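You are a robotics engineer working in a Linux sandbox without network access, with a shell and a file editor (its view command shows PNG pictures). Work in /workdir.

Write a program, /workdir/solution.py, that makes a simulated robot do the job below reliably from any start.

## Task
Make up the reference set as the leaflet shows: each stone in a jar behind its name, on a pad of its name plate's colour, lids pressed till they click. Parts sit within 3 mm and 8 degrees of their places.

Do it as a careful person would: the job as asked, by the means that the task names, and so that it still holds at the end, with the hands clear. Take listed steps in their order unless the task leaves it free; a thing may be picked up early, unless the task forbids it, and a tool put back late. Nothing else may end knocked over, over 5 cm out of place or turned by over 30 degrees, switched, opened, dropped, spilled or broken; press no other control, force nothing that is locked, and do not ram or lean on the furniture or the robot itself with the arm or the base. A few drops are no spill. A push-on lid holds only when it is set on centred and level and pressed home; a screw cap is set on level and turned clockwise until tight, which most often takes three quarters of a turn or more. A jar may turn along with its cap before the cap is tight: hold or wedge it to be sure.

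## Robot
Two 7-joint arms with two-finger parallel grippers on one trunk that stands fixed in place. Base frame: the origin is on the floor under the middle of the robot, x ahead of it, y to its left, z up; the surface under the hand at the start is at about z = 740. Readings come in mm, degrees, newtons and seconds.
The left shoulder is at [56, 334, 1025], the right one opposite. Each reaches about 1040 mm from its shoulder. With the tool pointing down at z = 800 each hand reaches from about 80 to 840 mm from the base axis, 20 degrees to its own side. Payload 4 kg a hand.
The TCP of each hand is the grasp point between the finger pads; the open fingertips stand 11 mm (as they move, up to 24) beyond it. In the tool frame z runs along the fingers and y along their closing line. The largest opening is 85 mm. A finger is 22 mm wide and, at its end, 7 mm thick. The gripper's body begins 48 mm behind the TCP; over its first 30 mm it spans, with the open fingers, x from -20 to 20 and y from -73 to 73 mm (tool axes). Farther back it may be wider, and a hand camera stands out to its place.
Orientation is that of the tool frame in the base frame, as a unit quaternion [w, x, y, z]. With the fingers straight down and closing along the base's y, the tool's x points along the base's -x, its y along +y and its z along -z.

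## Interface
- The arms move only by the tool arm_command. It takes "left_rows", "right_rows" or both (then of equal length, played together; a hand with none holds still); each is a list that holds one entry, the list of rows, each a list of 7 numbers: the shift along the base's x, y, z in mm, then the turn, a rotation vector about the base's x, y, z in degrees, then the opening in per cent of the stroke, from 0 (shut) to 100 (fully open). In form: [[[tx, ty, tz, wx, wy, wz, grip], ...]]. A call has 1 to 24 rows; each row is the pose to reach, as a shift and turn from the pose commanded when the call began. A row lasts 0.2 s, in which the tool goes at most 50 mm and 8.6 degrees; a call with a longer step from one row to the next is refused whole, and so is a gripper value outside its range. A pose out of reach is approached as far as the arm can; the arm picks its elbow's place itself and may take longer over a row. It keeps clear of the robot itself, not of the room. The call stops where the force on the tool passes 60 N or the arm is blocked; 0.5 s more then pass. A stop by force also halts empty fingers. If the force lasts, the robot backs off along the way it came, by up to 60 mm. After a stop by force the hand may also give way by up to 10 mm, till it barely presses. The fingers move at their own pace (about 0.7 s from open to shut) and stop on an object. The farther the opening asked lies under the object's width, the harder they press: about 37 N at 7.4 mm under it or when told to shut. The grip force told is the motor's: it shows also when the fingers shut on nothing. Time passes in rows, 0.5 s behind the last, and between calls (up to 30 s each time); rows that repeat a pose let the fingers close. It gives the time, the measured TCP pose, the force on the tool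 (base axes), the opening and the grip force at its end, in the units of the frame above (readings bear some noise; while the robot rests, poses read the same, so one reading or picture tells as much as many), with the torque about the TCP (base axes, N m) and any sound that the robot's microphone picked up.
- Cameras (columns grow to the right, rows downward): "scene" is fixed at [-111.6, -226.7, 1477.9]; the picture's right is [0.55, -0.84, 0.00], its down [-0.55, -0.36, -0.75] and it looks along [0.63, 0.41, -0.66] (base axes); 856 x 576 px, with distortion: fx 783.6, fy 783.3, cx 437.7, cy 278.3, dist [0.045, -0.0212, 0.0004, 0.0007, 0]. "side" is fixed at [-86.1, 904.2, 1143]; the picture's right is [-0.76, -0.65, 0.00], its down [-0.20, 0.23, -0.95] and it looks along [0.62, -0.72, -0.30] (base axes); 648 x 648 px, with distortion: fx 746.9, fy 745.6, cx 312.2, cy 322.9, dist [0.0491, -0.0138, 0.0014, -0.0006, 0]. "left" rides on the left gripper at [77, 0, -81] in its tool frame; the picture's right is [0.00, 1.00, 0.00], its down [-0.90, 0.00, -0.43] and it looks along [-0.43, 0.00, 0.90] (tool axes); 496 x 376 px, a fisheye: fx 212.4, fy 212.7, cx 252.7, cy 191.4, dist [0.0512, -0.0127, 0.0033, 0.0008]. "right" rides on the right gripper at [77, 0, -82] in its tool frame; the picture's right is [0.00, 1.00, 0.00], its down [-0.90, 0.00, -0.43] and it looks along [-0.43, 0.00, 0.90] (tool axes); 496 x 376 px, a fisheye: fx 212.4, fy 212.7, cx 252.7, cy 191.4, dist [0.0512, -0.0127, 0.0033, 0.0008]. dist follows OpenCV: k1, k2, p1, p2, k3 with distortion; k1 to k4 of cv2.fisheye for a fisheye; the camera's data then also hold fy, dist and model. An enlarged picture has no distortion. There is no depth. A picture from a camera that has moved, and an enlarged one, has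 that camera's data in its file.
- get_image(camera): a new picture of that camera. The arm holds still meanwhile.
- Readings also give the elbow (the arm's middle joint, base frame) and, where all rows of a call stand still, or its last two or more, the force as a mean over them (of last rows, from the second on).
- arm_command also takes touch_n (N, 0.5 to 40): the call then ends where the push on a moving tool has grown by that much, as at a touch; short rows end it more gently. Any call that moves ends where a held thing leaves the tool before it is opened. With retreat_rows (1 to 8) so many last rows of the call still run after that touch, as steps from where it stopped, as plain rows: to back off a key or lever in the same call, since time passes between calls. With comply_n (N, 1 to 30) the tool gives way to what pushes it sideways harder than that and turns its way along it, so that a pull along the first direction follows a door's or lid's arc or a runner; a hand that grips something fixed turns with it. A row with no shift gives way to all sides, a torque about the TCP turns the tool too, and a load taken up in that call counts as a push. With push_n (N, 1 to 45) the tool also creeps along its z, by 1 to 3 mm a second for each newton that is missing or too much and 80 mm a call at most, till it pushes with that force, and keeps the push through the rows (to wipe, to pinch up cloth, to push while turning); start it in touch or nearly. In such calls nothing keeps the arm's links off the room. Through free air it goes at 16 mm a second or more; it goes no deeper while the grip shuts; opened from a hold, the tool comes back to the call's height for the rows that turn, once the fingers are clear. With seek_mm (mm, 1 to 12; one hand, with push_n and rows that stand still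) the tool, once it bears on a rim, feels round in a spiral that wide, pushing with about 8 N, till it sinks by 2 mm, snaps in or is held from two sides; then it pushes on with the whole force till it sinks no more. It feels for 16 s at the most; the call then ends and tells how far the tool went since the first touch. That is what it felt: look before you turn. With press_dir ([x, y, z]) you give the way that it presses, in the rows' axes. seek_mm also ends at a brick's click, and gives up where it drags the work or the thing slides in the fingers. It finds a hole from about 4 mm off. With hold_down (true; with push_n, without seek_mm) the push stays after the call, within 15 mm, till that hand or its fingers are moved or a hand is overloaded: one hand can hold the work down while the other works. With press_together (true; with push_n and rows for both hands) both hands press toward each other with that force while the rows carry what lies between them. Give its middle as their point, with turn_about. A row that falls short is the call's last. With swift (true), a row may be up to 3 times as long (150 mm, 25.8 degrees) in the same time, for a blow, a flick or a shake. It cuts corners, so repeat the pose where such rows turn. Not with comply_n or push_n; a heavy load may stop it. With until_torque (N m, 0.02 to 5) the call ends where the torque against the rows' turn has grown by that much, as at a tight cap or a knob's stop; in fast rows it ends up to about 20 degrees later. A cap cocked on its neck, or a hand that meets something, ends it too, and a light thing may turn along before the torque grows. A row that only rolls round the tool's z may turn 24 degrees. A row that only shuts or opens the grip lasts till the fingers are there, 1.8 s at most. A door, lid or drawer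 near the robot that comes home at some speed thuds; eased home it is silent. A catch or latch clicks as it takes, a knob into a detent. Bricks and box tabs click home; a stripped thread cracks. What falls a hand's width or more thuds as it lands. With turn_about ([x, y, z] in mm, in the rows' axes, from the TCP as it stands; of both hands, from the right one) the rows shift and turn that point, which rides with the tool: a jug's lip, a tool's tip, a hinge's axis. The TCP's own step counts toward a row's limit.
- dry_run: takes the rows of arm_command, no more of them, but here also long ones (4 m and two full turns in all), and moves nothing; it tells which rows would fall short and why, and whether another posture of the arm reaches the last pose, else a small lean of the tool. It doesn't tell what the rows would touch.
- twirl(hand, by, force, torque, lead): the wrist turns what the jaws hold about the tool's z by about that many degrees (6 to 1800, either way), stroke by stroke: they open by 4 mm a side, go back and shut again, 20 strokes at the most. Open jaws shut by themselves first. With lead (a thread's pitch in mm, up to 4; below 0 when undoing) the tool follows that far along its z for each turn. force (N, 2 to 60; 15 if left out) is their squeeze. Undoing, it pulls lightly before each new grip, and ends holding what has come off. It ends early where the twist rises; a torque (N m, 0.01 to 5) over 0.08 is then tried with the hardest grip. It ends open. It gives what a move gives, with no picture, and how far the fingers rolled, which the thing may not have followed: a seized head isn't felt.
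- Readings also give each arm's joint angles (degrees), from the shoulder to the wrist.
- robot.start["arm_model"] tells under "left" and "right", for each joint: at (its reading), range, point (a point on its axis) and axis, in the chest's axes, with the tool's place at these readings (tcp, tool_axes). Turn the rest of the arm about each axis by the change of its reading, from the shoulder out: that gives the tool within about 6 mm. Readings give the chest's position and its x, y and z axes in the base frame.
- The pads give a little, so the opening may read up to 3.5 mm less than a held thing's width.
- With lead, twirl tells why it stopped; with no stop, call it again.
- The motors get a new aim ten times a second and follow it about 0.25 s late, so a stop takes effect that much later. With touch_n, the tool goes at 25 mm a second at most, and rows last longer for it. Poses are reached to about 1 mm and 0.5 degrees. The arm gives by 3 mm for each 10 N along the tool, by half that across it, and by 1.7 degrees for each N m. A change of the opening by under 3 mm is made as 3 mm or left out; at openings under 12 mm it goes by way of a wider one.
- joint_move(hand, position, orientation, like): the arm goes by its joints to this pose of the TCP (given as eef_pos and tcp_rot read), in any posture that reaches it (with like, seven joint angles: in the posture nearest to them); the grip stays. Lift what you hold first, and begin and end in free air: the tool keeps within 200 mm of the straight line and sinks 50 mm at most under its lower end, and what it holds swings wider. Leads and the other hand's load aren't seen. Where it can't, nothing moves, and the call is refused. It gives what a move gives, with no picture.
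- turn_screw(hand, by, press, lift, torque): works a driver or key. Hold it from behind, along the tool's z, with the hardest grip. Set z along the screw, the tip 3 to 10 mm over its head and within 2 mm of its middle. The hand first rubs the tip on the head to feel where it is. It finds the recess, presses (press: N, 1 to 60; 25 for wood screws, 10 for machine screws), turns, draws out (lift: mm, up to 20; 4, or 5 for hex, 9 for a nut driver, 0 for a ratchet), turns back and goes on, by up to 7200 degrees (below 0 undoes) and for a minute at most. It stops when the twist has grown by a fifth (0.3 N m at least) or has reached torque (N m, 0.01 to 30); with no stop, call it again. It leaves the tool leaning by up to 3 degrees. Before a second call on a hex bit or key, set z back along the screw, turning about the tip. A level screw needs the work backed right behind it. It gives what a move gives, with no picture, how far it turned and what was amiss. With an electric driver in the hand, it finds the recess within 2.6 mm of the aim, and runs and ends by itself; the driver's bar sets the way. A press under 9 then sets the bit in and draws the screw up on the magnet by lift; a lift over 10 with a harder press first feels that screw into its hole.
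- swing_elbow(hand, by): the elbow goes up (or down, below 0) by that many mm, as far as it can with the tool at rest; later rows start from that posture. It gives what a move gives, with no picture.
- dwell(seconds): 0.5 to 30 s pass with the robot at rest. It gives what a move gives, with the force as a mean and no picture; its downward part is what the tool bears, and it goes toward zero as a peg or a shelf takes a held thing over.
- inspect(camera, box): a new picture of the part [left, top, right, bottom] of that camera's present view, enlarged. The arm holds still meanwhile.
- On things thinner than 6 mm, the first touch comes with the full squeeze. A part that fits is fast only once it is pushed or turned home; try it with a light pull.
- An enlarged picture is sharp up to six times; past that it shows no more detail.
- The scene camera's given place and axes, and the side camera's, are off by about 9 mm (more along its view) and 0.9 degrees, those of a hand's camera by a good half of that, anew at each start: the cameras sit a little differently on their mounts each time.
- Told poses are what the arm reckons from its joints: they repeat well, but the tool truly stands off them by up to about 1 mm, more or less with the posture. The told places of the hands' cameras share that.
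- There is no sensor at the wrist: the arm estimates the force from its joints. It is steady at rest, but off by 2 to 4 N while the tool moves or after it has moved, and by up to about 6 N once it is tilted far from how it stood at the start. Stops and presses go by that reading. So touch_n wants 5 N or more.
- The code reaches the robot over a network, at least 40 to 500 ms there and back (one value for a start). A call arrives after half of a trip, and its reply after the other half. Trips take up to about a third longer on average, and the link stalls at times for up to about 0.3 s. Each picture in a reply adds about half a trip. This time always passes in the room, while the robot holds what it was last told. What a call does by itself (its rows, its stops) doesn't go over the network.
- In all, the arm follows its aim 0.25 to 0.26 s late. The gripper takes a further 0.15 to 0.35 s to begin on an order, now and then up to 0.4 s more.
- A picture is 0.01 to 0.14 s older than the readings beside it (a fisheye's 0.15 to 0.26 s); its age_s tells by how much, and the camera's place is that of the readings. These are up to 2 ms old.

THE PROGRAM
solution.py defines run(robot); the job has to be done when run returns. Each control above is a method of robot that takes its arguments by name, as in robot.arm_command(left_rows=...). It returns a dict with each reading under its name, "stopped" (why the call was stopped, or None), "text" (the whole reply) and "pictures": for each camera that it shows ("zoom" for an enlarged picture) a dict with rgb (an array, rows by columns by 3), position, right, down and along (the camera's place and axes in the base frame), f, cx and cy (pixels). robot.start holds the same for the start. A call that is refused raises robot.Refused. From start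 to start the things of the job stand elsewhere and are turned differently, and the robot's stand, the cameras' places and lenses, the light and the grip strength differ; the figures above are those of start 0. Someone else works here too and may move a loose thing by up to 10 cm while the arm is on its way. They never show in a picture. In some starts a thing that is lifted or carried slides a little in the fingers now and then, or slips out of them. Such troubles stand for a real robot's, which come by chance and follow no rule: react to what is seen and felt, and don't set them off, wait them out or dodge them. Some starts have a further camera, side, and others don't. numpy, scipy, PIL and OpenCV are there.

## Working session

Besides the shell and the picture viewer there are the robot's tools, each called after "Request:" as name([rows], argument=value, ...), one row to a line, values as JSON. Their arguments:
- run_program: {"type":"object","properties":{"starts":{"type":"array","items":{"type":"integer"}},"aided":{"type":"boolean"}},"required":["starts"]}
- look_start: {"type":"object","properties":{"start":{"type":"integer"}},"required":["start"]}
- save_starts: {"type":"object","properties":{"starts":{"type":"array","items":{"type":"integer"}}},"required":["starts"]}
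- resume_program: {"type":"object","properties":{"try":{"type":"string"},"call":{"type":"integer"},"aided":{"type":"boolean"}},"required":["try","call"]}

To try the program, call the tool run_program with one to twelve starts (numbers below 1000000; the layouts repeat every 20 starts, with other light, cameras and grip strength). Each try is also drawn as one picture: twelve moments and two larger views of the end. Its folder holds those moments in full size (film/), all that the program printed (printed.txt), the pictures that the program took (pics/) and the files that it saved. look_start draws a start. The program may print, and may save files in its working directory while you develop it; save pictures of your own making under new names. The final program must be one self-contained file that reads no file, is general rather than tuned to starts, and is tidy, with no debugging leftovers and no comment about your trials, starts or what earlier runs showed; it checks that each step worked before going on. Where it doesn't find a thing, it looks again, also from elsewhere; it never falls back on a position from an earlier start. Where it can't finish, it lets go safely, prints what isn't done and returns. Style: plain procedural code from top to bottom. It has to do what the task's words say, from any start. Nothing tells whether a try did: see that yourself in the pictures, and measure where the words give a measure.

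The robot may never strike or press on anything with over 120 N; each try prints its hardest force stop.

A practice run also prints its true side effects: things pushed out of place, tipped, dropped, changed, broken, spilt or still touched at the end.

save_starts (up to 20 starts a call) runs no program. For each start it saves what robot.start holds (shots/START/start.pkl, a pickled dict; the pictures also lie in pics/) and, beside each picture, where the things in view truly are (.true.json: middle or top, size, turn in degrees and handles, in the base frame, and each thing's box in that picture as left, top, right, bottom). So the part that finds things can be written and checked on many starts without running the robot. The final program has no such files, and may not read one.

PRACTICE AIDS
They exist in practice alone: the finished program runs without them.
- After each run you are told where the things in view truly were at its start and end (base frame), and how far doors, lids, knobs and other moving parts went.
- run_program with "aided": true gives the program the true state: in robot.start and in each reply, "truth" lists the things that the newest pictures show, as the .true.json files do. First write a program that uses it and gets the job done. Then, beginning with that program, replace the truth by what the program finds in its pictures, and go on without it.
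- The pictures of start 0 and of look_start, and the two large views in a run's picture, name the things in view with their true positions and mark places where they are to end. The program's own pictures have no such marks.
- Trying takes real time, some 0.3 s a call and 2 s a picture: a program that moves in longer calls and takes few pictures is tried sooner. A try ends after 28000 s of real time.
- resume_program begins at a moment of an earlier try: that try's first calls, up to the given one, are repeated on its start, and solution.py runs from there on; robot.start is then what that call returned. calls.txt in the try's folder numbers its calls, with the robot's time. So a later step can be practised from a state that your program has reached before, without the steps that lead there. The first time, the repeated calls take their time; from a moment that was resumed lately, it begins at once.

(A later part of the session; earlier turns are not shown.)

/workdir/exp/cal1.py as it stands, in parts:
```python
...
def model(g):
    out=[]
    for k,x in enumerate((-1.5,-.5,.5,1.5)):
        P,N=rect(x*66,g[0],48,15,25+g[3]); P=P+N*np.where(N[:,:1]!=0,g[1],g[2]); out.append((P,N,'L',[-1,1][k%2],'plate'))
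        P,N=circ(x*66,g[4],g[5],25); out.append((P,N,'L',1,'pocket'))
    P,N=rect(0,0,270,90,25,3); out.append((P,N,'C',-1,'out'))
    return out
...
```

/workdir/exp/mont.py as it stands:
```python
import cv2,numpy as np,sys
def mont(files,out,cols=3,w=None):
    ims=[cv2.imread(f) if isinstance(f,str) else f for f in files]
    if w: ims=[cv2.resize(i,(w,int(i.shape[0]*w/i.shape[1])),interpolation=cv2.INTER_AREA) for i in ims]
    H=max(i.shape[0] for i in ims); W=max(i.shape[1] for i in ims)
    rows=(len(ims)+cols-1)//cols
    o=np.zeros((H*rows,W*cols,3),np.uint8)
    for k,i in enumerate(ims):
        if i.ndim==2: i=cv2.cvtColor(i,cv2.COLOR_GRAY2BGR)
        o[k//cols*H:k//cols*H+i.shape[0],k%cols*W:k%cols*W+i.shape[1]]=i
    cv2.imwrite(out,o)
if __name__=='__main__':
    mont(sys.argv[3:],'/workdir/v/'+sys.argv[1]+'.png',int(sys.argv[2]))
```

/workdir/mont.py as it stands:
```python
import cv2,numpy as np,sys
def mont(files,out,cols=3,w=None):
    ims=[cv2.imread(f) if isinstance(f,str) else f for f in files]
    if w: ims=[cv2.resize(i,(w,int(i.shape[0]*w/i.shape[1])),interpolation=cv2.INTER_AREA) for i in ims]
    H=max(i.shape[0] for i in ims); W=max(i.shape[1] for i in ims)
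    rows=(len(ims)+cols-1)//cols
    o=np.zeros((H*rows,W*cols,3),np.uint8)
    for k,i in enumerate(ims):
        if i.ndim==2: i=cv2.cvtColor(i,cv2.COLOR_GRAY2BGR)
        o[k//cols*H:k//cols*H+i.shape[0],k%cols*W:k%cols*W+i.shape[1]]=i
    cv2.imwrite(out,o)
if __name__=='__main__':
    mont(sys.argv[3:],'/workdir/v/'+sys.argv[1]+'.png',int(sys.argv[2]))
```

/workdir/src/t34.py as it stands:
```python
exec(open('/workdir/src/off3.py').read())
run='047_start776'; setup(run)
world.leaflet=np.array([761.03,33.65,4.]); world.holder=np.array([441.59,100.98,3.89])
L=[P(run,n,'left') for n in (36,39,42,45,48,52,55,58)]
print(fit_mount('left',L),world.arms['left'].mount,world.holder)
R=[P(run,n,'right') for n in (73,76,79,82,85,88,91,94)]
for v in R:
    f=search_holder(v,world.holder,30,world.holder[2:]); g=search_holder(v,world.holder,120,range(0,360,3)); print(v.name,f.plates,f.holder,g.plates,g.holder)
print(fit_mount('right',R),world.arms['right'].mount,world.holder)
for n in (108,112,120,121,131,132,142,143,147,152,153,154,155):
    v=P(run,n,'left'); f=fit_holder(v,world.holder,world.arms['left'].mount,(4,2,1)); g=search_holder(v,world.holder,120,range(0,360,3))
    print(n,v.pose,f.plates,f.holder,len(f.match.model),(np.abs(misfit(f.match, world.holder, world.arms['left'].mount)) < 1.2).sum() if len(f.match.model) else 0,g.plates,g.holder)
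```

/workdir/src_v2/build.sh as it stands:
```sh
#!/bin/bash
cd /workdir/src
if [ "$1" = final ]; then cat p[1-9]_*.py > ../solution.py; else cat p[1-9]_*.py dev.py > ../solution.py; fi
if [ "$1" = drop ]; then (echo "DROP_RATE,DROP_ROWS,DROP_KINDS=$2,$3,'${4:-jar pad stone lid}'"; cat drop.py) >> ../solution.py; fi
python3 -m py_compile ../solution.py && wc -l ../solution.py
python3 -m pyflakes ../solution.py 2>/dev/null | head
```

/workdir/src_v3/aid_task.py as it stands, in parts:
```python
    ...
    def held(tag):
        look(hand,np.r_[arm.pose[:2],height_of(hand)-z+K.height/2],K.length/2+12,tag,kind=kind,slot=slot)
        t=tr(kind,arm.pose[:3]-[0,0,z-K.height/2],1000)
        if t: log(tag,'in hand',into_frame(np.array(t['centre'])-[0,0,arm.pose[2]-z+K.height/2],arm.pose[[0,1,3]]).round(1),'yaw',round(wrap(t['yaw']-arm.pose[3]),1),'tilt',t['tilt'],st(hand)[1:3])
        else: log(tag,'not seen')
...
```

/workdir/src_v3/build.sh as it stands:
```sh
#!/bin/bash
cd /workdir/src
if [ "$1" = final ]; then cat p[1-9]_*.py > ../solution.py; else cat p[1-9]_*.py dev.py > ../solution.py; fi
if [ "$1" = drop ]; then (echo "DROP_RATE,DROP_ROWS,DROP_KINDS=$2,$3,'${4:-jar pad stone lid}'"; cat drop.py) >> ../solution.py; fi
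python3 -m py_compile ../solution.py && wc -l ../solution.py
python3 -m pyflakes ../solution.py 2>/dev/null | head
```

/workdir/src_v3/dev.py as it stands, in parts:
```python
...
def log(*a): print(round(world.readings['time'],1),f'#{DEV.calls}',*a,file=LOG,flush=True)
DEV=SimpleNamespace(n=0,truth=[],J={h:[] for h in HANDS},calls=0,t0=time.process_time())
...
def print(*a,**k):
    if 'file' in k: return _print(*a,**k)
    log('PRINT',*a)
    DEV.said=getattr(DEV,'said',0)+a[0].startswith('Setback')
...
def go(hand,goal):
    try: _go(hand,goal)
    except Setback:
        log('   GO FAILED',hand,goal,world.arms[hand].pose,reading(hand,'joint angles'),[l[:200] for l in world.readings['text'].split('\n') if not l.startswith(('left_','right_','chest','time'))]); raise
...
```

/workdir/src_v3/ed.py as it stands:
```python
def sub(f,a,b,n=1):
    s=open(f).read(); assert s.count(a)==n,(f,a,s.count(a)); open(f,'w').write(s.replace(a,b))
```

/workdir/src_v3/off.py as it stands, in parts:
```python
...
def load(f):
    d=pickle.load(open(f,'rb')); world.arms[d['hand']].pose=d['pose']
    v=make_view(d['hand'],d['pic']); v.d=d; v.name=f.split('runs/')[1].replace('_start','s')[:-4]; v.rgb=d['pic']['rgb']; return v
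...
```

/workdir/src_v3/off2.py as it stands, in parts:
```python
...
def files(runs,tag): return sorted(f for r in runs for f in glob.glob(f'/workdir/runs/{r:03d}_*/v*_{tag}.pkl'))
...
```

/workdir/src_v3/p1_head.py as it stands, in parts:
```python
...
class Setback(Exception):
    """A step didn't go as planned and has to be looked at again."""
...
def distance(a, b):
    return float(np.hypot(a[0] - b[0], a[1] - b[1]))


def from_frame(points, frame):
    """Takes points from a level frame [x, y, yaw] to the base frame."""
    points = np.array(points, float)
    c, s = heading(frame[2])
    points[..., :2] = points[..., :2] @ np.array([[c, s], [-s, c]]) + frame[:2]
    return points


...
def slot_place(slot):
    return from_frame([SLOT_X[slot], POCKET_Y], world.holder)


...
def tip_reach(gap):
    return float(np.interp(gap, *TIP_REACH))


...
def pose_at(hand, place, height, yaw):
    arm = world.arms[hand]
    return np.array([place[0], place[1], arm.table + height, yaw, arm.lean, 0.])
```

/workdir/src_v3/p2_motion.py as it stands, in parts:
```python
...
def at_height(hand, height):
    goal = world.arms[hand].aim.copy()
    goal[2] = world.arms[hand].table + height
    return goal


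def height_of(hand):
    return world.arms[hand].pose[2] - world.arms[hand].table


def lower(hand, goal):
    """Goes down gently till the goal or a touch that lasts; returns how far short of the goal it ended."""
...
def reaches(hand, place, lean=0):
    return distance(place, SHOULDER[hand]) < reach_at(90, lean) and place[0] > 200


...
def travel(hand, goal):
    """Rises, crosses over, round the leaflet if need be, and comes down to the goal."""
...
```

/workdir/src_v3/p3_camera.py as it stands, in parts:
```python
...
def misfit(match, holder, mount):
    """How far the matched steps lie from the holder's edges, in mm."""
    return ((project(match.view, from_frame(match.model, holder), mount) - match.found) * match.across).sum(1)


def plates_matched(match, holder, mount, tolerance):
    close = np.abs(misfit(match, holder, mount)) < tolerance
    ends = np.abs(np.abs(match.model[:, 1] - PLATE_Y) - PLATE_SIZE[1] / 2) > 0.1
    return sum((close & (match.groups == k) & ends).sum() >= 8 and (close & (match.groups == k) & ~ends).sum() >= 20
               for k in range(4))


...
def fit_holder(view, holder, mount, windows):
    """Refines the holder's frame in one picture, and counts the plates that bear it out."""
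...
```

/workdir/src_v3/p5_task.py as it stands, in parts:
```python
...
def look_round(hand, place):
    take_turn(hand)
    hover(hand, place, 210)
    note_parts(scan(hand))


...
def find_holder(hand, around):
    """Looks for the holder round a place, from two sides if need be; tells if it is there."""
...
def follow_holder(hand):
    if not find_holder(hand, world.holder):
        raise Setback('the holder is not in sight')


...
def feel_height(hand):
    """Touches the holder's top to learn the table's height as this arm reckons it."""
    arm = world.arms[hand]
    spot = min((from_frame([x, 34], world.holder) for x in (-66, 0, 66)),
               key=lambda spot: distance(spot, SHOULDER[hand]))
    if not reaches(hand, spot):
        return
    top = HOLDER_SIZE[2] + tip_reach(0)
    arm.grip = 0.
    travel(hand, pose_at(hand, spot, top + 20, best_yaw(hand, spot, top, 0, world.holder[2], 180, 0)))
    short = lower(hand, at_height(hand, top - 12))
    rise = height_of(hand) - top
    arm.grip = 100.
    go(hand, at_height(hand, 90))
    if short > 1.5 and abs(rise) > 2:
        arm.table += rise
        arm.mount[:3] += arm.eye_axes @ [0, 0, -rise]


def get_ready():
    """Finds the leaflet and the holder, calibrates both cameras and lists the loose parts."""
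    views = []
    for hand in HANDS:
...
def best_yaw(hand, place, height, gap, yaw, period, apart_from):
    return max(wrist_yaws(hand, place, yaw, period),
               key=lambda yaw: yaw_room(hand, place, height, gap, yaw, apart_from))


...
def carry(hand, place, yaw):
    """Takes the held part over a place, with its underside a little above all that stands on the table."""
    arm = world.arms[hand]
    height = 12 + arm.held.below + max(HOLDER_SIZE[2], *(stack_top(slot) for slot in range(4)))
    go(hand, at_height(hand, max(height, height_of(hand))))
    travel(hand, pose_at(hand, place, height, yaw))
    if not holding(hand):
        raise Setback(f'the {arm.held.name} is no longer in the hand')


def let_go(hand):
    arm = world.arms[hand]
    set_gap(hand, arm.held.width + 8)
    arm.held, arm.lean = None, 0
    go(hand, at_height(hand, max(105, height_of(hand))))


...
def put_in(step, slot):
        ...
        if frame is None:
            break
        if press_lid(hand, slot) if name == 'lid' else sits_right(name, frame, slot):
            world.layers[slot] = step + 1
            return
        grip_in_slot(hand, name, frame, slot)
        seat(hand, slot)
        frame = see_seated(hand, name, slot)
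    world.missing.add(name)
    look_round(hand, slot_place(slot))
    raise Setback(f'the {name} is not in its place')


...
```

Request:
resume_program(try="047_start707", call=319, aided=true)

```text
start 707: the program crashed; ended at 481 s after 1 calls; force stops 0; side effects: none; picture: runs/049_start707/film.png
truly, at the start (base frame, mm): jar holder middle [373.0, 182.0, 752.0], turned -171.0 degrees; gem jar middle [393.0, 343.0, 751.0], turned -108.0 degrees; jar pad middle [581.0, 135.0, 751.0], turned -120.0 degrees; jade stone middle [616.0, -36.0, 746.0], turned -107.0 degrees; gem jar middle [472.0, 383.0, 751.0], turned -77.0 degrees; jar pad middle [553.0, 245.0, 751.0], turned -86.0 degrees; amber stone middle [442.0, 77.0, 746.0], turned -46.0 degrees; gem jar middle [581.0, 330.0, 751.0], turned -87.0 degrees; jar pad middle [632.0, 78.0, 751.0], turned -76.0 degrees; lapis stone middle [470.0, 2.0, 745.0], turned -9.0 degrees; gem jar middle [561.0, 394.0, 751.0], turned -82.0 degrees; jar pad middle [610.0, 197.0, 751.0], turned -47.0 degrees; agate stone middle [349.0, -15.0, 746.0], turned 12.0 degrees; jar lid middle [483.0, -195.0, 752.0], turned -87.0 degrees; jar lid middle [570.0, -244.0, 752.0], turned -109.0 degrees; jar lid middle [656.0, -150.0, 752.0], turned -60.0 degrees
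truly, at the end (base frame, mm): jar holder middle [373.0, 182.0, 752.0], turned -171.0 degrees; gem jar middle [473.0, 188.0, 767.0], turned -148.0 degrees; jar pad middle [473.0, 187.0, 771.0], turned -124.0 degrees; jade stone middle [474.0, 188.0, 784.0], turned -171.0 degrees; gem jar middle [407.0, 176.0, 767.0], turned -107.0 degrees; jar pad middle [407.0, 177.0, 771.0], turned -101.0 degrees; amber stone middle [408.0, 177.0, 784.0], turned -172.0 degrees; gem jar middle [342.0, 167.0, 767.0], turned 71.0 degrees; jar pad middle [343.0, 167.0, 771.0], turned 106.0 degrees; lapis stone middle [370.0, 90.0, 741.0], turned 166.0 degrees; gem jar middle [277.0, 157.0, 767.0], turned -93.0 degrees; jar pad middle [278.0, 157.0, 771.0], turned -62.0 degrees; agate stone middle [349.0, -15.0, 746.0], turned 12.0 degrees; jar lid middle [483.0, -195.0, 752.0], turned -87.0 degrees; jar lid middle [570.0, -244.0, 752.0], turned -109.0 degrees; jar lid middle [656.0, -150.0, 752.0], turned -60.0 degrees
time: 480.7
left_eef_pos: [387.5, 108.7, 829.0]
left_tcp_rot: [0.0, 0.969, -0.248, -0.002]
left_ft_force: [1.5, 2.1, -0.6]
left_torque: [-0.47, 0.15, 0.11]
left_finger_gap: 16.4
left_finger_force: 0.0
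left_joint angles: [51.2, 30.9, 24.2, 114.3, -19.6, 39.0, 14.0]
left_elbow: [200.9, 164.1, 1385.1]
right_eef_pos: [480.1, -480.2, 1030.3]
right_tcp_rot: [-0.003, 0.294, 0.956, 0.0]
right_ft_force: [-0.4, 1.4, 0.8]
right_torque: [-0.23, -0.02, -0.08]
right_finger_gap: 85.2
right_finger_force: 0.0
right_joint angles: [-24.7, 20.3, -7.0, 84.7, 2.5, 75.4, 163.4]
right_elbow: [190.0, -396.1, 1419.8]
left joints allow a turn about the tool's z of: [240.0, -230.0]
chest position: [-0.1, -0.1, 1024.8]
chest axes: [[1.0, 0.0, 0.0], [0.0, 1.0, 0.0], [0.0, 0.0, 1.0]]
stopped in row 19 (left hand): the held thing left the tool; the commanded pose is now the measured one
Traceback (most recent call last):
  File "solution.py", line 6, in run
    print(r['time'],[(t['centre'],t['tilt']) for t in r.get('truth',[]) if 'lapis' in t['name']])
          ~^^^^^^^^
KeyError: 'time'
```

```bash
cd /workdir; cat > solution.py <<'EOF'
import numpy as np, cv2
def run(robot):
    for i in range(24):
        r=robot.get_image(camera='scene')
        s=robot.dwell(seconds=0.5) if i%4==3 else {}
        print(s.get('time'),[(t['centre'],t['tilt']) for t in r.get('truth',[]) if 'lapis' in t['name']],end=' ')
EOF
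```

```text
(no output)
```

Request:
resume_program(try="047_start707", call=319, aided=true)

```text
start 707: the program ran to its end; ended at 494 s after 30 calls; force stops 0; side effects: ref lapis is still touched; picture: runs/050_start707/film.png
truly, at the start (base frame, mm): jar holder middle [373.0, 182.0, 752.0], turned -171.0 degrees; gem jar middle [393.0, 343.0, 751.0], turned -108.0 degrees; jar pad middle [581.0, 135.0, 751.0], turned -120.0 degrees; jade stone middle [616.0, -36.0, 746.0], turned -107.0 degrees; gem jar middle [472.0, 383.0, 751.0], turned -77.0 degrees; jar pad middle [553.0, 245.0, 751.0], turned -86.0 degrees; amber stone middle [442.0, 77.0, 746.0], turned -46.0 degrees; gem jar middle [581.0, 330.0, 751.0], turned -87.0 degrees; jar pad middle [632.0, 78.0, 751.0], turned -76.0 degrees; lapis stone middle [470.0, 2.0, 745.0], turned -9.0 degrees; gem jar middle [561.0, 394.0, 751.0], turned -82.0 degrees; jar pad middle [610.0, 197.0, 751.0], turned -47.0 degrees; agate stone middle [349.0, -15.0, 746.0], turned 12.0 degrees; jar lid middle [483.0, -195.0, 752.0], turned -87.0 degrees; jar lid middle [570.0, -244.0, 752.0], turned -109.0 degrees; jar lid middle [656.0, -150.0, 752.0], turned -60.0 degrees
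truly, at the end (base frame, mm): jar holder middle [373.0, 182.0, 752.0], turned -171.0 degrees; gem jar middle [473.0, 188.0, 767.0], turned -148.0 degrees; jar pad middle [473.0, 187.0, 771.0], turned -124.0 degrees; jade stone middle [474.0, 188.0, 784.0], turned -171.0 degrees; gem jar middle [407.0, 176.0, 767.0], turned -107.0 degrees; jar pad middle [407.0, 177.0, 771.0], turned -101.0 degrees; amber stone middle [408.0, 177.0, 784.0], turned -172.0 degrees; gem jar middle [342.0, 167.0, 767.0], turned 71.0 degrees; jar pad middle [343.0, 167.0, 771.0], turned 106.0 degrees; lapis stone middle [378.0, 120.0, 808.0], turned 148.0 degrees; gem jar middle [277.0, 157.0, 767.0], turned -93.0 degrees; jar pad middle [278.0, 157.0, 771.0], turned -62.0 degrees; agate stone middle [349.0, -15.0, 746.0], turned 12.0 degrees; jar lid middle [483.0, -195.0, 752.0], turned -87.0 degrees; jar lid middle [570.0, -244.0, 752.0], turned -109.0 degrees; jar lid middle [656.0, -150.0, 752.0], turned -60.0 degrees
None [([378.0, 120.0, 808.0], 1)] None [([378.0, 120.0, 808.0], 1)] None [([378.0, 120.0, 808.0], 1)] 483.5 [([378.0, 120.0, 808.0], 1)] None [([378.0, 120.0, 808.0], 1)] None [([378.0, 120.0, 808.0], 1)] None [([378.0, 120.0, 808.0], 1)] 485.5 [([378.0, 120.0, 808.0], 1)] None [([378.0, 120.0, 808.0], 1)] None [([378.0, 120.0, 808.0], 1)] None [([378.0, 120.0, 808.0], 1)] 487.5 [([378.0, 120.0, 808.0], 1)] None [([378.0, 120.0, 808.0], 1)] None [([378.0, 120.0, 808.0], 1)] None [([378.0, 120.0, 808.0], 1)] 489.6 [([378.0, 120.0, 808.0], 1)] None [([378.0, 120.0, 808.0], 1)] None [([378.0, 120.0, 808.0], 1)] None [([378.0, 120.0, 808.0], 1)] 491.6 [([378.0, 120.0, 808.0], 1)] None [([378.0, 120.0, 808.0], 1)] None [([378.0, 120.0, 808.0], 1)] None [([378.0, 120.0, 808.0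], 1)] 493.6 [([378.0, 120.0, 808.0], 1)]
```

Request:
resume_program(try="047_start707", call=320, aided=true)

```text
start 707: the program ran to its end; ended at 495 s after 30 calls; force stops 0; side effects: ref lapis is still touched; picture: runs/051_start707/film.png
truly, at the start (base frame, mm): jar holder middle [373.0, 182.0, 752.0], turned -171.0 degrees; gem jar middle [393.0, 343.0, 751.0], turned -108.0 degrees; jar pad middle [581.0, 135.0, 751.0], turned -120.0 degrees; jade stone middle [616.0, -36.0, 746.0], turned -107.0 degrees; gem jar middle [472.0, 383.0, 751.0], turned -77.0 degrees; jar pad middle [553.0, 245.0, 751.0], turned -86.0 degrees; amber stone middle [442.0, 77.0, 746.0], turned -46.0 degrees; gem jar middle [581.0, 330.0, 751.0], turned -87.0 degrees; jar pad middle [632.0, 78.0, 751.0], turned -76.0 degrees; lapis stone middle [470.0, 2.0, 745.0], turned -9.0 degrees; gem jar middle [561.0, 394.0, 751.0], turned -82.0 degrees; jar pad middle [610.0, 197.0, 751.0], turned -47.0 degrees; agate stone middle [349.0, -15.0, 746.0], turned 12.0 degrees; jar lid middle [483.0, -195.0, 752.0], turned -87.0 degrees; jar lid middle [570.0, -244.0, 752.0], turned -109.0 degrees; jar lid middle [656.0, -150.0, 752.0], turned -60.0 degrees
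truly, at the end (base frame, mm): jar holder middle [373.0, 182.0, 752.0], turned -171.0 degrees; gem jar middle [473.0, 188.0, 767.0], turned -148.0 degrees; jar pad middle [473.0, 187.0, 771.0], turned -124.0 degrees; jade stone middle [474.0, 188.0, 784.0], turned -171.0 degrees; gem jar middle [407.0, 176.0, 767.0], turned -107.0 degrees; jar pad middle [407.0, 177.0, 771.0], turned -101.0 degrees; amber stone middle [408.0, 177.0, 784.0], turned -172.0 degrees; gem jar middle [342.0, 167.0, 767.0], turned 71.0 degrees; jar pad middle [343.0, 167.0, 771.0], turned 106.0 degrees; lapis stone middle [378.0, 120.0, 808.0], turned 148.0 degrees; gem jar middle [277.0, 157.0, 767.0], turned -93.0 degrees; jar pad middle [278.0, 157.0, 771.0], turned -62.0 degrees; agate stone middle [349.0, -15.0, 746.0], turned 12.0 degrees; jar lid middle [483.0, -195.0, 752.0], turned -87.0 degrees; jar lid middle [570.0, -244.0, 752.0], turned -109.0 degrees; jar lid middle [656.0, -150.0, 752.0], turned -60.0 degrees
None [([378.0, 120.0, 808.0], 1)] None [([378.0, 120.0, 808.0], 1)] None [([378.0, 120.0, 808.0], 1)] 484.8 [([378.0, 120.0, 808.0], 1)] None [([378.0, 120.0, 808.0], 1)] None [([378.0, 120.0, 808.0], 1)] None [([378.0, 120.0, 808.0], 1)] 486.8 [([378.0, 120.0, 808.0], 1)] None [([378.0, 120.0, 808.0], 1)] None [([378.0, 120.0, 808.0], 1)] None [([378.0, 120.0, 808.0], 1)] 488.8 [([378.0, 120.0, 808.0], 1)] None [([378.0, 120.0, 808.0], 1)] None [([378.0, 120.0, 808.0], 1)] None [([378.0, 120.0, 808.0], 1)] 490.8 [([378.0, 120.0, 808.0], 1)] None [([378.0, 120.0, 808.0], 1)] None [([378.0, 120.0, 808.0], 1)] None [([378.0, 120.0, 808.0], 1)] 492.8 [([378.0, 120.0, 808.0], 1)] None [([378.0, 120.0, 808.0], 1)] None [([378.0, 120.0, 808.0], 1)] None [([378.0, 120.0, 808.0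], 1)] 494.8 [([378.0, 120.0, 808.0], 1)]
```

```bash
cd /workdir; cp final_v3.py solution.py; ls runs/047_start707/film runs/049_start707/film; python3 -c "
import cv2; print(cv2.imread('runs/047_start707/film.png').shape)"
```

```text
runs/047_start707/film:
00_0s.png
01_60s.png
02_129s.png
03_204s.png
04_319s.png
05_493s.png
06_761s.png
07_943s.png
08_1160s.png
09_1430s.png
10_1854s.png
11_2268s.png

runs/049_start707/film:
00_0s.png
01_39s.png
02_60s.png
03_87s.png
04_116s.png
05_146s.png
06_174s.png
07_217s.png
08_271s.png
09_337s.png
10_420s.png
11_481s.png
(1000, 1280, 3)
```

View /workdir/runs/047_start707/film.png

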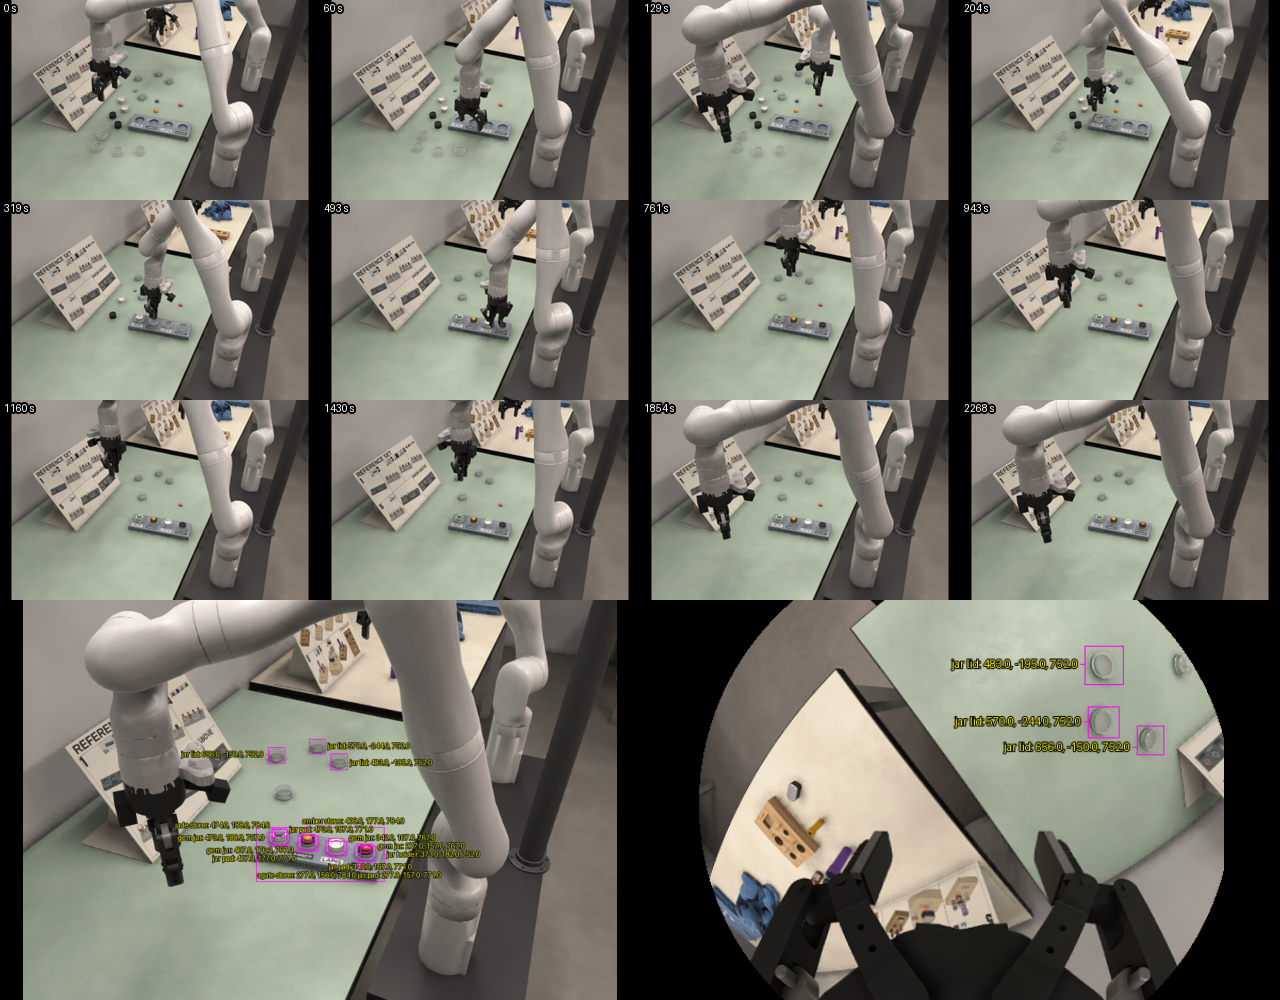

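```bash
cd /workdir; python3 - <<'EOF'
import glob,re,collections
cnt=collections.Counter(); n=0; carried=collections.Counter()
for f in sorted(glob.glob('runs/*/log.txt')):
    r=int(f[5:8])
    if r<21: continue
    T=open(f).read(); src=open(f.replace('log.txt','solution.py')).read()
    inj='DROP_RATE' in src or 'THROWN' in src
    if inj or 'end cpu' not in T: continue
    n+=1; L=T.split('\n'); cur=None; g=''
    for i,l in enumerate(L):
        if ' == ' in l: cur=l.split(' == ')[1]
        if ' grip h' in l and cur: g=l; carried[cur[:-2]]+=1
        if 'stopped stopped' in l and 'left the tool' in l and not ('row 3 ' in l and 'pad' in cur):
            print(f[5:-8],cur,re.search(r'row \d+',l).group(0),'dt',round(float(l.split()[0])-float(g.split()[0]),1),g[g.find('grip'):g.find('F[')])
        if 'no longer' in l: print(f[5:-8],cur,l[-60:])
print(n,carried)
EOF
grep -c "left the tool" runs/0{25,40,43,47}_*/printed.txt | grep -v ":0"
```

```text
022_start31 black pad 3 row 4 dt 0.0 grip h33.1 gap 27.6/2.9 
022_start31 agate 3 row 4 dt 1.5 grip h26.0 gap 16.1/17.8 
038_start121 jar 1 row 12 dt 1.4 grip h31.0 gap 44.5/40.8 
038_start139 black pad 1 row 1 dt 26.8 grip h32.8 gap 28.7/3.1 
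044_start473 white pad 2 row 1 dt 28.1 grip h33.0 gap 28.4/2.9 
31 Counter({'jar': 121, 'lid': 118, 'black pad': 61, 'white pad': 60, 'jade': 32, 'amber': 32, 'agate': 32, 'lapis': 31})
runs/040_start305/printed.txt:1
runs/040_start389/printed.txt:1
runs/047_start610/printed.txt:1
runs/047_start707/printed.txt:1
```

```bash
cd /workdir; cat runs/040_start389/printed.txt runs/047_start610/printed.txt | cut -c1-120; cat runs/025_*/printed.txt | grep -v ": done" | cut -c1-120 | sort | uniq -c; python3 - <<'EOF'
import glob,json,cv2,numpy as np,sys
sys.path.insert(0,'/workdir')
from mont import mont
ims=[]
for d in ('040_start389','047_start610'):
    F=sorted((int(f.split('/')[-1].split('_')[0]),f) for f in glob.glob(f'runs/{d}/pics/*_zoom.json'))
    for n,f in F:
        j=json.load(open(f))
        if abs(j['position'][2]-911)<1.6 and j['f']>600:
            im=cv2.resize(cv2.imread(f[:-4]+'png'),(110,110),interpolation=cv2.INTER_AREA); cv2.putText(im,f'{d[-3:]} {n}',(2,12),0,.4,(0,255,255),1); ims.append(im)
print(len(ims)); mont(ims,'/workdir/v/a.png',12)
EOF
```

```text
Setback: the left hand was stopped: stopped in row 4 (left hand): the held thing left the tool; the commanded pose is no
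Setback: the fingers did not get a steady hold of the white pad
Setback: the fingers did not get a steady hold of the black pad
JADE: done
AMBER: done
LAPIS: done
AGATE: done
Setback: the right hand was stopped: stopped in row 4 (right hand): the held thing left the tool; the commanded pose is 
JADE: done
AMBER: done
LAPIS: done
AGATE: done
      1 AGATE: not done, lacks lid
      1 AMBER: not done, lacks amber, lid
      1 JADE: not done, lacks lid
      1 LAPIS: not done, lacks lid
      3 Setback: the fingers did not get a steady hold of the jar
      1 Setback: the fingers did not get a steady hold of the white pad
      8 Setback: the fingers met something on their way down to the amber
      4 Setback: the jar is not where it was seen
55
```

View /workdir/v/a.png

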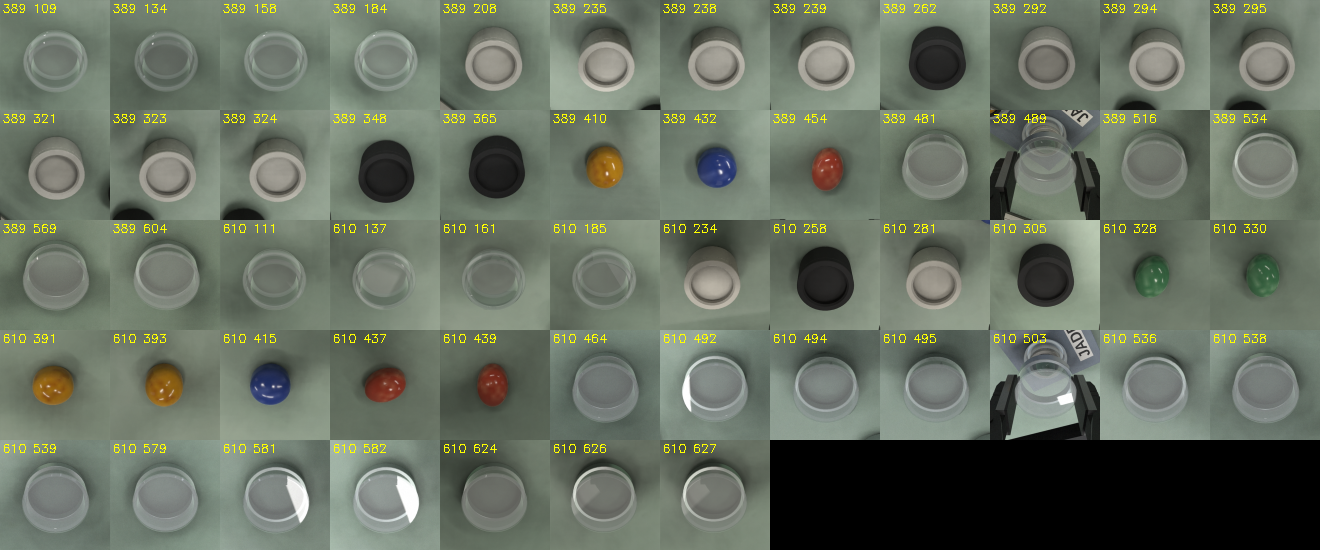

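```bash
cd /workdir/src; cat ed.py; python3 - <<'EOF'
from ed import sub
sub('p3_camera.py','''    close = np.abs(misfit(match, holder, mount)) < tolerance
    ends = np.abs(np.abs(match.model[:, 1] - PLATE_Y) - PLATE_SIZE[1] / 2) > 0.1
    return sum((close & (match.groups == k) & ends).sum() >= 8 and (close & (match.groups == k) & ~ends).sum() >= 20
               for k in range(4))
''','''    """Counts the plates that fit with their sides and an end. Ends that all face one way prove little:
    they also fit the start of the next plate, one gap farther along."""
    close = np.abs(misfit(match, holder, mount)) < tolerance
    ends = np.abs(np.abs(match.model[:, 1] - PLATE_Y) - PLATE_SIZE[1] / 2) > 0.1
    plates = sum((close & (match.groups == k) & ends).sum() >= 8 and (close & (match.groups == k) & ~ends).sum() >= 20
                 for k in range(4))
    facing = [sum((close & (match.groups == k) & ends & (way * (match.model[:, 0] - SLOT_X[k]) > 0)).sum()
                  for k in range(4)) for way in (-1, 1)]
    return plates if min(facing) >= 8 else min(plates, 1)
''')
EOF
python3 t34.py | cut -c1-120 | head -12
cat > t35.py <<'EOF'
exec(open('/workdir/src/off2.py').read())
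import collections
from multiprocessing import Pool
def old(match, holder, mount, tolerance):
    close = np.abs(misfit(match, holder, mount)) < tolerance
    ends = np.abs(np.abs(match.model[:, 1] - PLATE_Y) - PLATE_SIZE[1] / 2) > 0.1
    return sum((close & (match.groups == k) & ends).sum() >= 8 and (close & (match.groups == k) & ~ends).sum() >= 20 for k in range(4))
def job(f):
    v=load(f); m=world.arms[v.hand].mount
    fit=fit_holder(v,world.holder,m,(4,2,1))
    o=old(fit.match,fit.holder,m,.6) if len(fit.match.model)>=40 else 0
    return o,fit.plates,distance(fit.holder,world.holder)
F=files([38,48],'holder_in_place'); print(len(F))
with Pool(8) as p: R=p.map(job,F)
print(collections.Counter((int(a),int(b)) for a,b,c in R)); print([round(c,1) for a,b,c in R if a!=b and c>1.5])
EOF
python3 t35.py
```

```text
def sub(f,a,b,n=1):
    s=open(f).read(); assert s.count(a)==n,(f,a,s.count(a)); open(f,'w').write(s.replace(a,b))
True [ 1.32  1.3  -4.05 -0.69 -0.1   0.45] [441.67 101.59   4.35]
73 0 [-17.84  95.8    4.39] 4 [389.77 140.75   4.13]
76 0 [426.35  87.83  -0.19] 4 [390.21 140.34   4.14]
79 2 [405.04 147.75   5.42] 4 [395.18 135.64   4.16]
82 1 [412.5  137.29   4.15] 4 [395.14 135.43   4.15]
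85 1 [408.85 131.07   4.14] 4 [391.1  129.67   4.14]
88 3 [422.38 146.33   3.65] 4 [391.55 129.45   4.17]
91 0 [452.18 123.27   4.16] 3 [384.46 132.68   4.21]
94 2 [412.07 142.55   3.71] 4 [384.61 132.56   4.17]
False [0. 0. 0. 0. 0. 0.] [441.67 101.59   4.35]
108 [550.75 440.79 949.17  40.19   0.1    0.18] 0 [441.67 101.59   4.35] 0 0 0 [389.67 207.59  12.  ]
112 [492.06 391.29 829.29  40.2   -0.14  -0.22] 0 [441.67 101.59   4.35] 0 0 0 [511.67 219.59 114.  ]
693
Counter({(2, 2): 326, (3, 3): 298, (4, 4): 44, (1, 1): 25})
[]
```

```bash
cd /workdir/src; python3 - <<'EOF'
from ed import sub
f='p5_task.py'
sub(f,'''    """Touches the holder's top to learn the table's height as this arm reckons it."""
    arm = world.arms[hand]
    spot = min((from_frame([x, 34], world.holder) for x in (-66, 0, 66)),
               key=lambda spot: distance(spot, SHOULDER[hand]))
    if not reaches(hand, spot):
        return
    top = HOLDER_SIZE[2] + tip_reach(0)
    arm.grip = 0.
    travel(hand, pose_at(hand, spot, top + 20, best_yaw(hand, spot, top, 0, world.holder[2], 180, 0)))
    short = lower(hand, at_height(hand, top - 12))
    rise = height_of(hand) - top
    arm.grip = 100.
    go(hand, at_height(hand, 90))
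    if short > 1.5 and abs(rise) > 2:
        arm.table += rise
        arm.mount[:3] += arm.eye_axes @ [0, 0, -rise]
''','''    """Touches the holder's top to learn the table's height as this arm reckons it.
    A touch counts only if the holder is seen in the same place afterwards."""
    arm, top = world.arms[hand], HOLDER_SIZE[2] + tip_reach(0)
    for _ in range(3):
        holder = world.holder
        spot = min((from_frame([x, 34], holder) for x in (-66, 0, 66)), key=lambda spot: distance(spot, SHOULDER[hand]))
        if not reaches(hand, spot):
            return
        arm.grip = 0.
        travel(hand, pose_at(hand, spot, top + 20, best_yaw(hand, spot, top, 0, holder[2], 180, 0)))
        short = lower(hand, at_height(hand, top - 12))
        rise = height_of(hand) - top
        arm.grip = 100.
        go(hand, at_height(hand, 90))
        follow_holder(hand)
        if short > 1.5 and distance(holder, world.holder) < 3:
            if abs(rise) > 2:
                arm.table += rise
                arm.mount[:3] += arm.eye_axes @ [0, 0, -rise]
            return
''')
sub(f,'''            let_go(hand)
            return
    raise Setback(f'the {held.name} would not go into its place')
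''','''            let_go(hand)
            return
        find_holder(hand, world.holder)
    raise Setback(f'the {held.name} would not go into its place')
''')
sub(f,'''    world.missing.add(name)
    look_round(hand, slot_place(slot))
''','''    world.missing.add(name)
    find_holder(hand, world.holder)
    look_round(hand, slot_place(slot))
''')
EOF
./build.sh
cat > shift.py <<'EOF'


# ================= practice only: pretends that the holder was moved, by spoiling the program's own estimate of it
rng=np.random.default_rng(int(time.time()*1000)%2**31)
def spoil(along,across):
    world.holder=np.r_[from_frame([along,across],world.holder),world.holder[2]]; log('SPOILED',along,across)
_cal=calibrate; DEV.c=0
def calibrate(hand):
    DEV.c+=1
    if DEV.c==2: spoil(rng.choice([-52,52,-18,18,45]),rng.choice([-36,0,36]))
    r=_cal(hand)
    if DEV.c==1: spoil(rng.choice([-33,33,20]),rng.choice([-24,-12,30]))
    return r
_seat=seat; DEV.s=0; WHEN=set(rng.choice(16,3,replace=False))
def seat(hand,slot):
    if DEV.s in WHEN: spoil(rng.choice([-1,1])*rng.choice([9,18,30,45]),0)
    DEV.s+=1
    return _seat(hand,slot)
EOF
cat shift.py >> ../solution.py
```

```text
1681 ../solution.py
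```

Request:
run_program(starts=[776,707,305,410])

```text
start 776: the program ran to its end; ended at 1765 s after 935 calls; force stops 0; side effects: none; picture: runs/052_start776/film.png
truly, at the start (base frame, mm): jar holder middle [442.0, 102.0, 752.0], turned 4.0 degrees; gem jar middle [480.0, 222.0, 751.0], turned -76.0 degrees; jar pad middle [619.0, 172.0, 751.0], turned -70.0 degrees; jade stone middle [494.0, -57.0, 746.0], turned -88.0 degrees; gem jar middle [493.0, 392.0, 751.0], turned -44.0 degrees; jar pad middle [696.0, 151.0, 751.0], turned -116.0 degrees; amber stone middle [539.0, -113.0, 746.0], turned -83.0 degrees; gem jar middle [629.0, 284.0, 751.0], turned -110.0 degrees; jar pad middle [677.0, 21.0, 751.0], turned -109.0 degrees; lapis stone middle [636.0, -142.0, 745.0], turned -15.0 degrees; gem jar middle [683.0, 391.0, 751.0], turned -116.0 degrees; jar pad middle [682.0, 93.0, 751.0], turned -109.0 degrees; agate stone middle [634.0, -182.0, 746.0], turned -25.0 degrees; jar lid middle [403.0, -201.0, 752.0], turned 40.0 degrees; jar lid middle [526.0, -236.0, 752.0], turned -64.0 degrees; jar lid middle [682.0, -244.0, 752.0], turned 132.0 degrees
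truly, at the end (base frame, mm): jar holder middle [439.0, 99.0, 752.0], turned 5.0 degrees; gem jar middle [537.0, 118.0, 767.0], turned -82.0 degrees; jar pad middle [339.0, 101.0, 771.0], turned -82.0 degrees; jade stone middle [340.0, 102.0, 784.0], turned 5.0 degrees; gem jar middle [340.0, 102.0, 767.0], turned 50.0 degrees; jar pad middle [537.0, 118.0, 771.0], turned -136.0 degrees; amber stone middle [405.0, 107.0, 784.0], turned 4.0 degrees; gem jar middle [406.0, 107.0, 767.0], turned -94.0 degrees; jar pad middle [471.0, 111.0, 771.0], turned 94.0 degrees; lapis stone middle [471.0, 112.0, 783.0], turned 91.0 degrees; gem jar middle [471.0, 112.0, 767.0], turned 146.0 degrees; jar pad middle [405.0, 106.0, 771.0], turned -95.0 degrees; agate stone middle [538.0, 119.0, 784.0], turned 4.0 degrees; jar lid middle [537.0, 118.0, 784.0], turned 75.0 degrees; jar lid middle [340.0, 102.0, 784.0], turned 101.0 degrees; jar lid middle [406.0, 107.0, 784.0], turned 127.0 degrees
[4, 4, 4, 4] setbacks 7

start 707: the program ran to its end; ended at 1138 s after 728 calls; force stops 0; side effects: none; picture: runs/052_start707/film.png
truly, at the start (base frame, mm): jar holder middle [373.0, 182.0, 752.0], turned -171.0 degrees; gem jar middle [393.0, 343.0, 751.0], turned -108.0 degrees; jar pad middle [581.0, 135.0, 751.0], turned -120.0 degrees; jade stone middle [616.0, -36.0, 746.0], turned -107.0 degrees; gem jar middle [472.0, 383.0, 751.0], turned -77.0 degrees; jar pad middle [553.0, 245.0, 751.0], turned -86.0 degrees; amber stone middle [442.0, 77.0, 746.0], turned -46.0 degrees; gem jar middle [581.0, 330.0, 751.0], turned -87.0 degrees; jar pad middle [632.0, 78.0, 751.0], turned -76.0 degrees; lapis stone middle [470.0, 2.0, 745.0], turned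 -9.0 degrees; gem jar middle [561.0, 394.0, 751.0], turned -82.0 degrees; jar pad middle [610.0, 197.0, 751.0], turned -47.0 degrees; agate stone middle [349.0, -15.0, 746.0], turned 12.0 degrees; jar lid middle [483.0, -195.0, 752.0], turned -87.0 degrees; jar lid middle [570.0, -244.0, 752.0], turned -109.0 degrees; jar lid middle [656.0, -150.0, 752.0], turned -60.0 degrees
truly, at the end (base frame, mm): jar holder middle [373.0, 182.0, 752.0], turned -171.0 degrees; gem jar middle [472.0, 187.0, 767.0], turned -149.0 degrees; jar pad middle [472.0, 186.0, 771.0], turned -124.0 degrees; jade stone middle [472.0, 187.0, 784.0], turned -171.0 degrees; gem jar middle [407.0, 177.0, 767.0], turned -109.0 degrees; jar pad middle [408.0, 177.0, 771.0], turned -101.0 degrees; amber stone middle [409.0, 177.0, 784.0], turned -171.0 degrees; gem jar middle [342.0, 166.0, 767.0], turned 76.0 degrees; jar pad middle [343.0, 166.0, 771.0], turned 126.0 degrees; lapis stone middle [341.0, 165.0, 783.0], turned -23.0 degrees; gem jar middle [277.0, 157.0, 767.0], turned 93.0 degrees; jar pad middle [277.0, 157.0, 771.0], turned 129.0 degrees; agate stone middle [277.0, 157.0, 784.0], turned 8.0 degrees; jar lid middle [277.0, 157.0, 784.0], turned -128.0 degrees; jar lid middle [407.0, 177.0, 784.0], turned -110.0 degrees; jar lid middle [472.0, 187.0, 784.0], turned -41.0 degrees
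[4, 4, 4, 4] setbacks 2

start 305: the program ran to its end; ended at 1737 s after 1064 calls; force stops 0; side effects: none; picture: runs/052_start305/film.png
truly, at the start (base frame, mm): jar holder middle [483.0, 92.0, 752.0], turned 167.0 degrees; gem jar middle [554.0, 257.0, 751.0], turned 22.0 degrees; jar pad middle [617.0, 245.0, 751.0], turned -90.0 degrees; jade stone middle [624.0, -145.0, 746.0], turned -89.0 degrees; gem jar middle [476.0, 350.0, 751.0], turned -90.0 degrees; jar pad middle [679.0, 187.0, 751.0], turned -99.0 degrees; amber stone middle [580.0, -46.0, 746.0], turned -57.0 degrees; gem jar middle [558.0, 343.0, 751.0], turned 177.0 degrees; jar pad middle [671.0, 29.0, 751.0], turned -100.0 degrees; lapis stone middle [582.0, -94.0, 745.0], turned -28.0 degrees; gem jar middle [678.0, 401.0, 751.0], turned -87.0 degrees; jar pad middle [669.0, 85.0, 751.0], turned 154.0 degrees; agate stone middle [535.0, -20.0, 746.0], turned -27.0 degrees; jar lid middle [474.0, -114.0, 752.0], turned -91.0 degrees; jar lid middle [556.0, -244.0, 752.0], turned -81.0 degrees; jar lid middle [699.0, -133.0, 752.0], turned -111.0 degrees
truly, at the end (base frame, mm): jar holder middle [483.0, 92.0, 752.0], turned 167.0 degrees; gem jar middle [578.0, 59.0, 767.0], turned -22.0 degrees; jar pad middle [578.0, 59.0, 771.0], turned -172.0 degrees; jade stone middle [578.0, 59.0, 784.0], turned -14.0 degrees; gem jar middle [449.0, 89.0, 767.0], turned 97.0 degrees; jar pad middle [384.0, 104.0, 771.0], turned -107.0 degrees; amber stone middle [512.0, 74.0, 784.0], turned -12.0 degrees; gem jar middle [512.0, 74.0, 767.0], turned 144.0 degrees; jar pad middle [449.0, 90.0, 771.0], turned 37.0 degrees; lapis stone middle [449.0, 88.0, 783.0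], turned 27.0 degrees; gem jar middle [385.0, 105.0, 767.0], turned -91.0 degrees; jar pad middle [512.0, 74.0, 771.0], turned 64.0 degrees; agate stone middle [385.0, 105.0, 784.0], turned -13.0 degrees; jar lid middle [449.0, 89.0, 784.0], turned 166.0 degrees; jar lid middle [512.0, 74.0, 784.0], turned -84.0 degrees; jar lid middle [578.0, 59.0, 784.0], turned -94.0 degrees
[4, 4, 4, 4] setbacks 5

start 410: the program ran to its end; ended at 1064 s after 763 calls; force stops 0; side effects: none; picture: runs/052_start410/film.png
truly, at the start (base frame, mm): jar holder middle [437.0, 203.0, 752.0], turned 9.0 degrees; gem jar middle [437.0, 342.0, 751.0], turned -68.0 degrees; jar pad middle [634.0, 234.0, 751.0], turned -100.0 degrees; jade stone middle [436.0, -40.0, 746.0], turned -141.0 degrees; gem jar middle [491.0, 452.0, 751.0], turned -84.0 degrees; jar pad middle [555.0, 356.0, 751.0], turned -112.0 degrees; amber stone middle [455.0, 38.0, 746.0], turned -44.0 degrees; gem jar middle [636.0, 390.0, 751.0], turned -108.0 degrees; jar pad middle [602.0, 4.0, 751.0], turned 128.0 degrees; lapis stone middle [612.0, -48.0, 745.0], turned 74.0 degrees; gem jar middle [611.0, 479.0, 751.0], turned -67.0 degrees; jar pad middle [638.0, 143.0, 751.0], turned -72.0 degrees; agate stone middle [468.0, -90.0, 746.0], turned -8.0 degrees; jar lid middle [428.0, -183.0, 752.0], turned -89.0 degrees; jar lid middle [538.0, -189.0, 752.0], turned -91.0 degrees; jar lid middle [633.0, -117.0, 752.0], turned -108.0 degrees
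truly, at the end (base frame, mm): jar holder middle [437.0, 204.0, 752.0], turned 9.0 degrees; gem jar middle [338.0, 197.0, 767.0], turned 33.0 degrees; jar pad middle [338.0, 197.0, 771.0], turned -11.0 degrees; jade stone middle [337.0, 199.0, 784.0], turned 7.0 degrees; gem jar middle [403.0, 209.0, 767.0], turned -45.0 degrees; jar pad middle [403.0, 208.0, 771.0], turned -82.0 degrees; amber stone middle [403.0, 208.0, 784.0], turned 9.0 degrees; gem jar middle [468.0, 219.0, 767.0], turned 150.0 degrees; jar pad middle [467.0, 219.0, 771.0], turned 93.0 degrees; lapis stone middle [468.0, 219.0, 783.0], turned -46.0 degrees; gem jar middle [533.0, 229.0, 767.0], turned -171.0 degrees; jar pad middle [533.0, 230.0, 771.0], turned -41.0 degrees; agate stone middle [534.0, 229.0, 784.0], turned 9.0 degrees; jar lid middle [468.0, 219.0, 784.0], turned 141.0 degrees; jar lid middle [533.0, 229.0, 784.0], turned -114.0 degrees; jar lid middle [338.0, 197.0, 784.0], turned 81.0 degrees
[4, 4, 4, 4] setbacks 4
```

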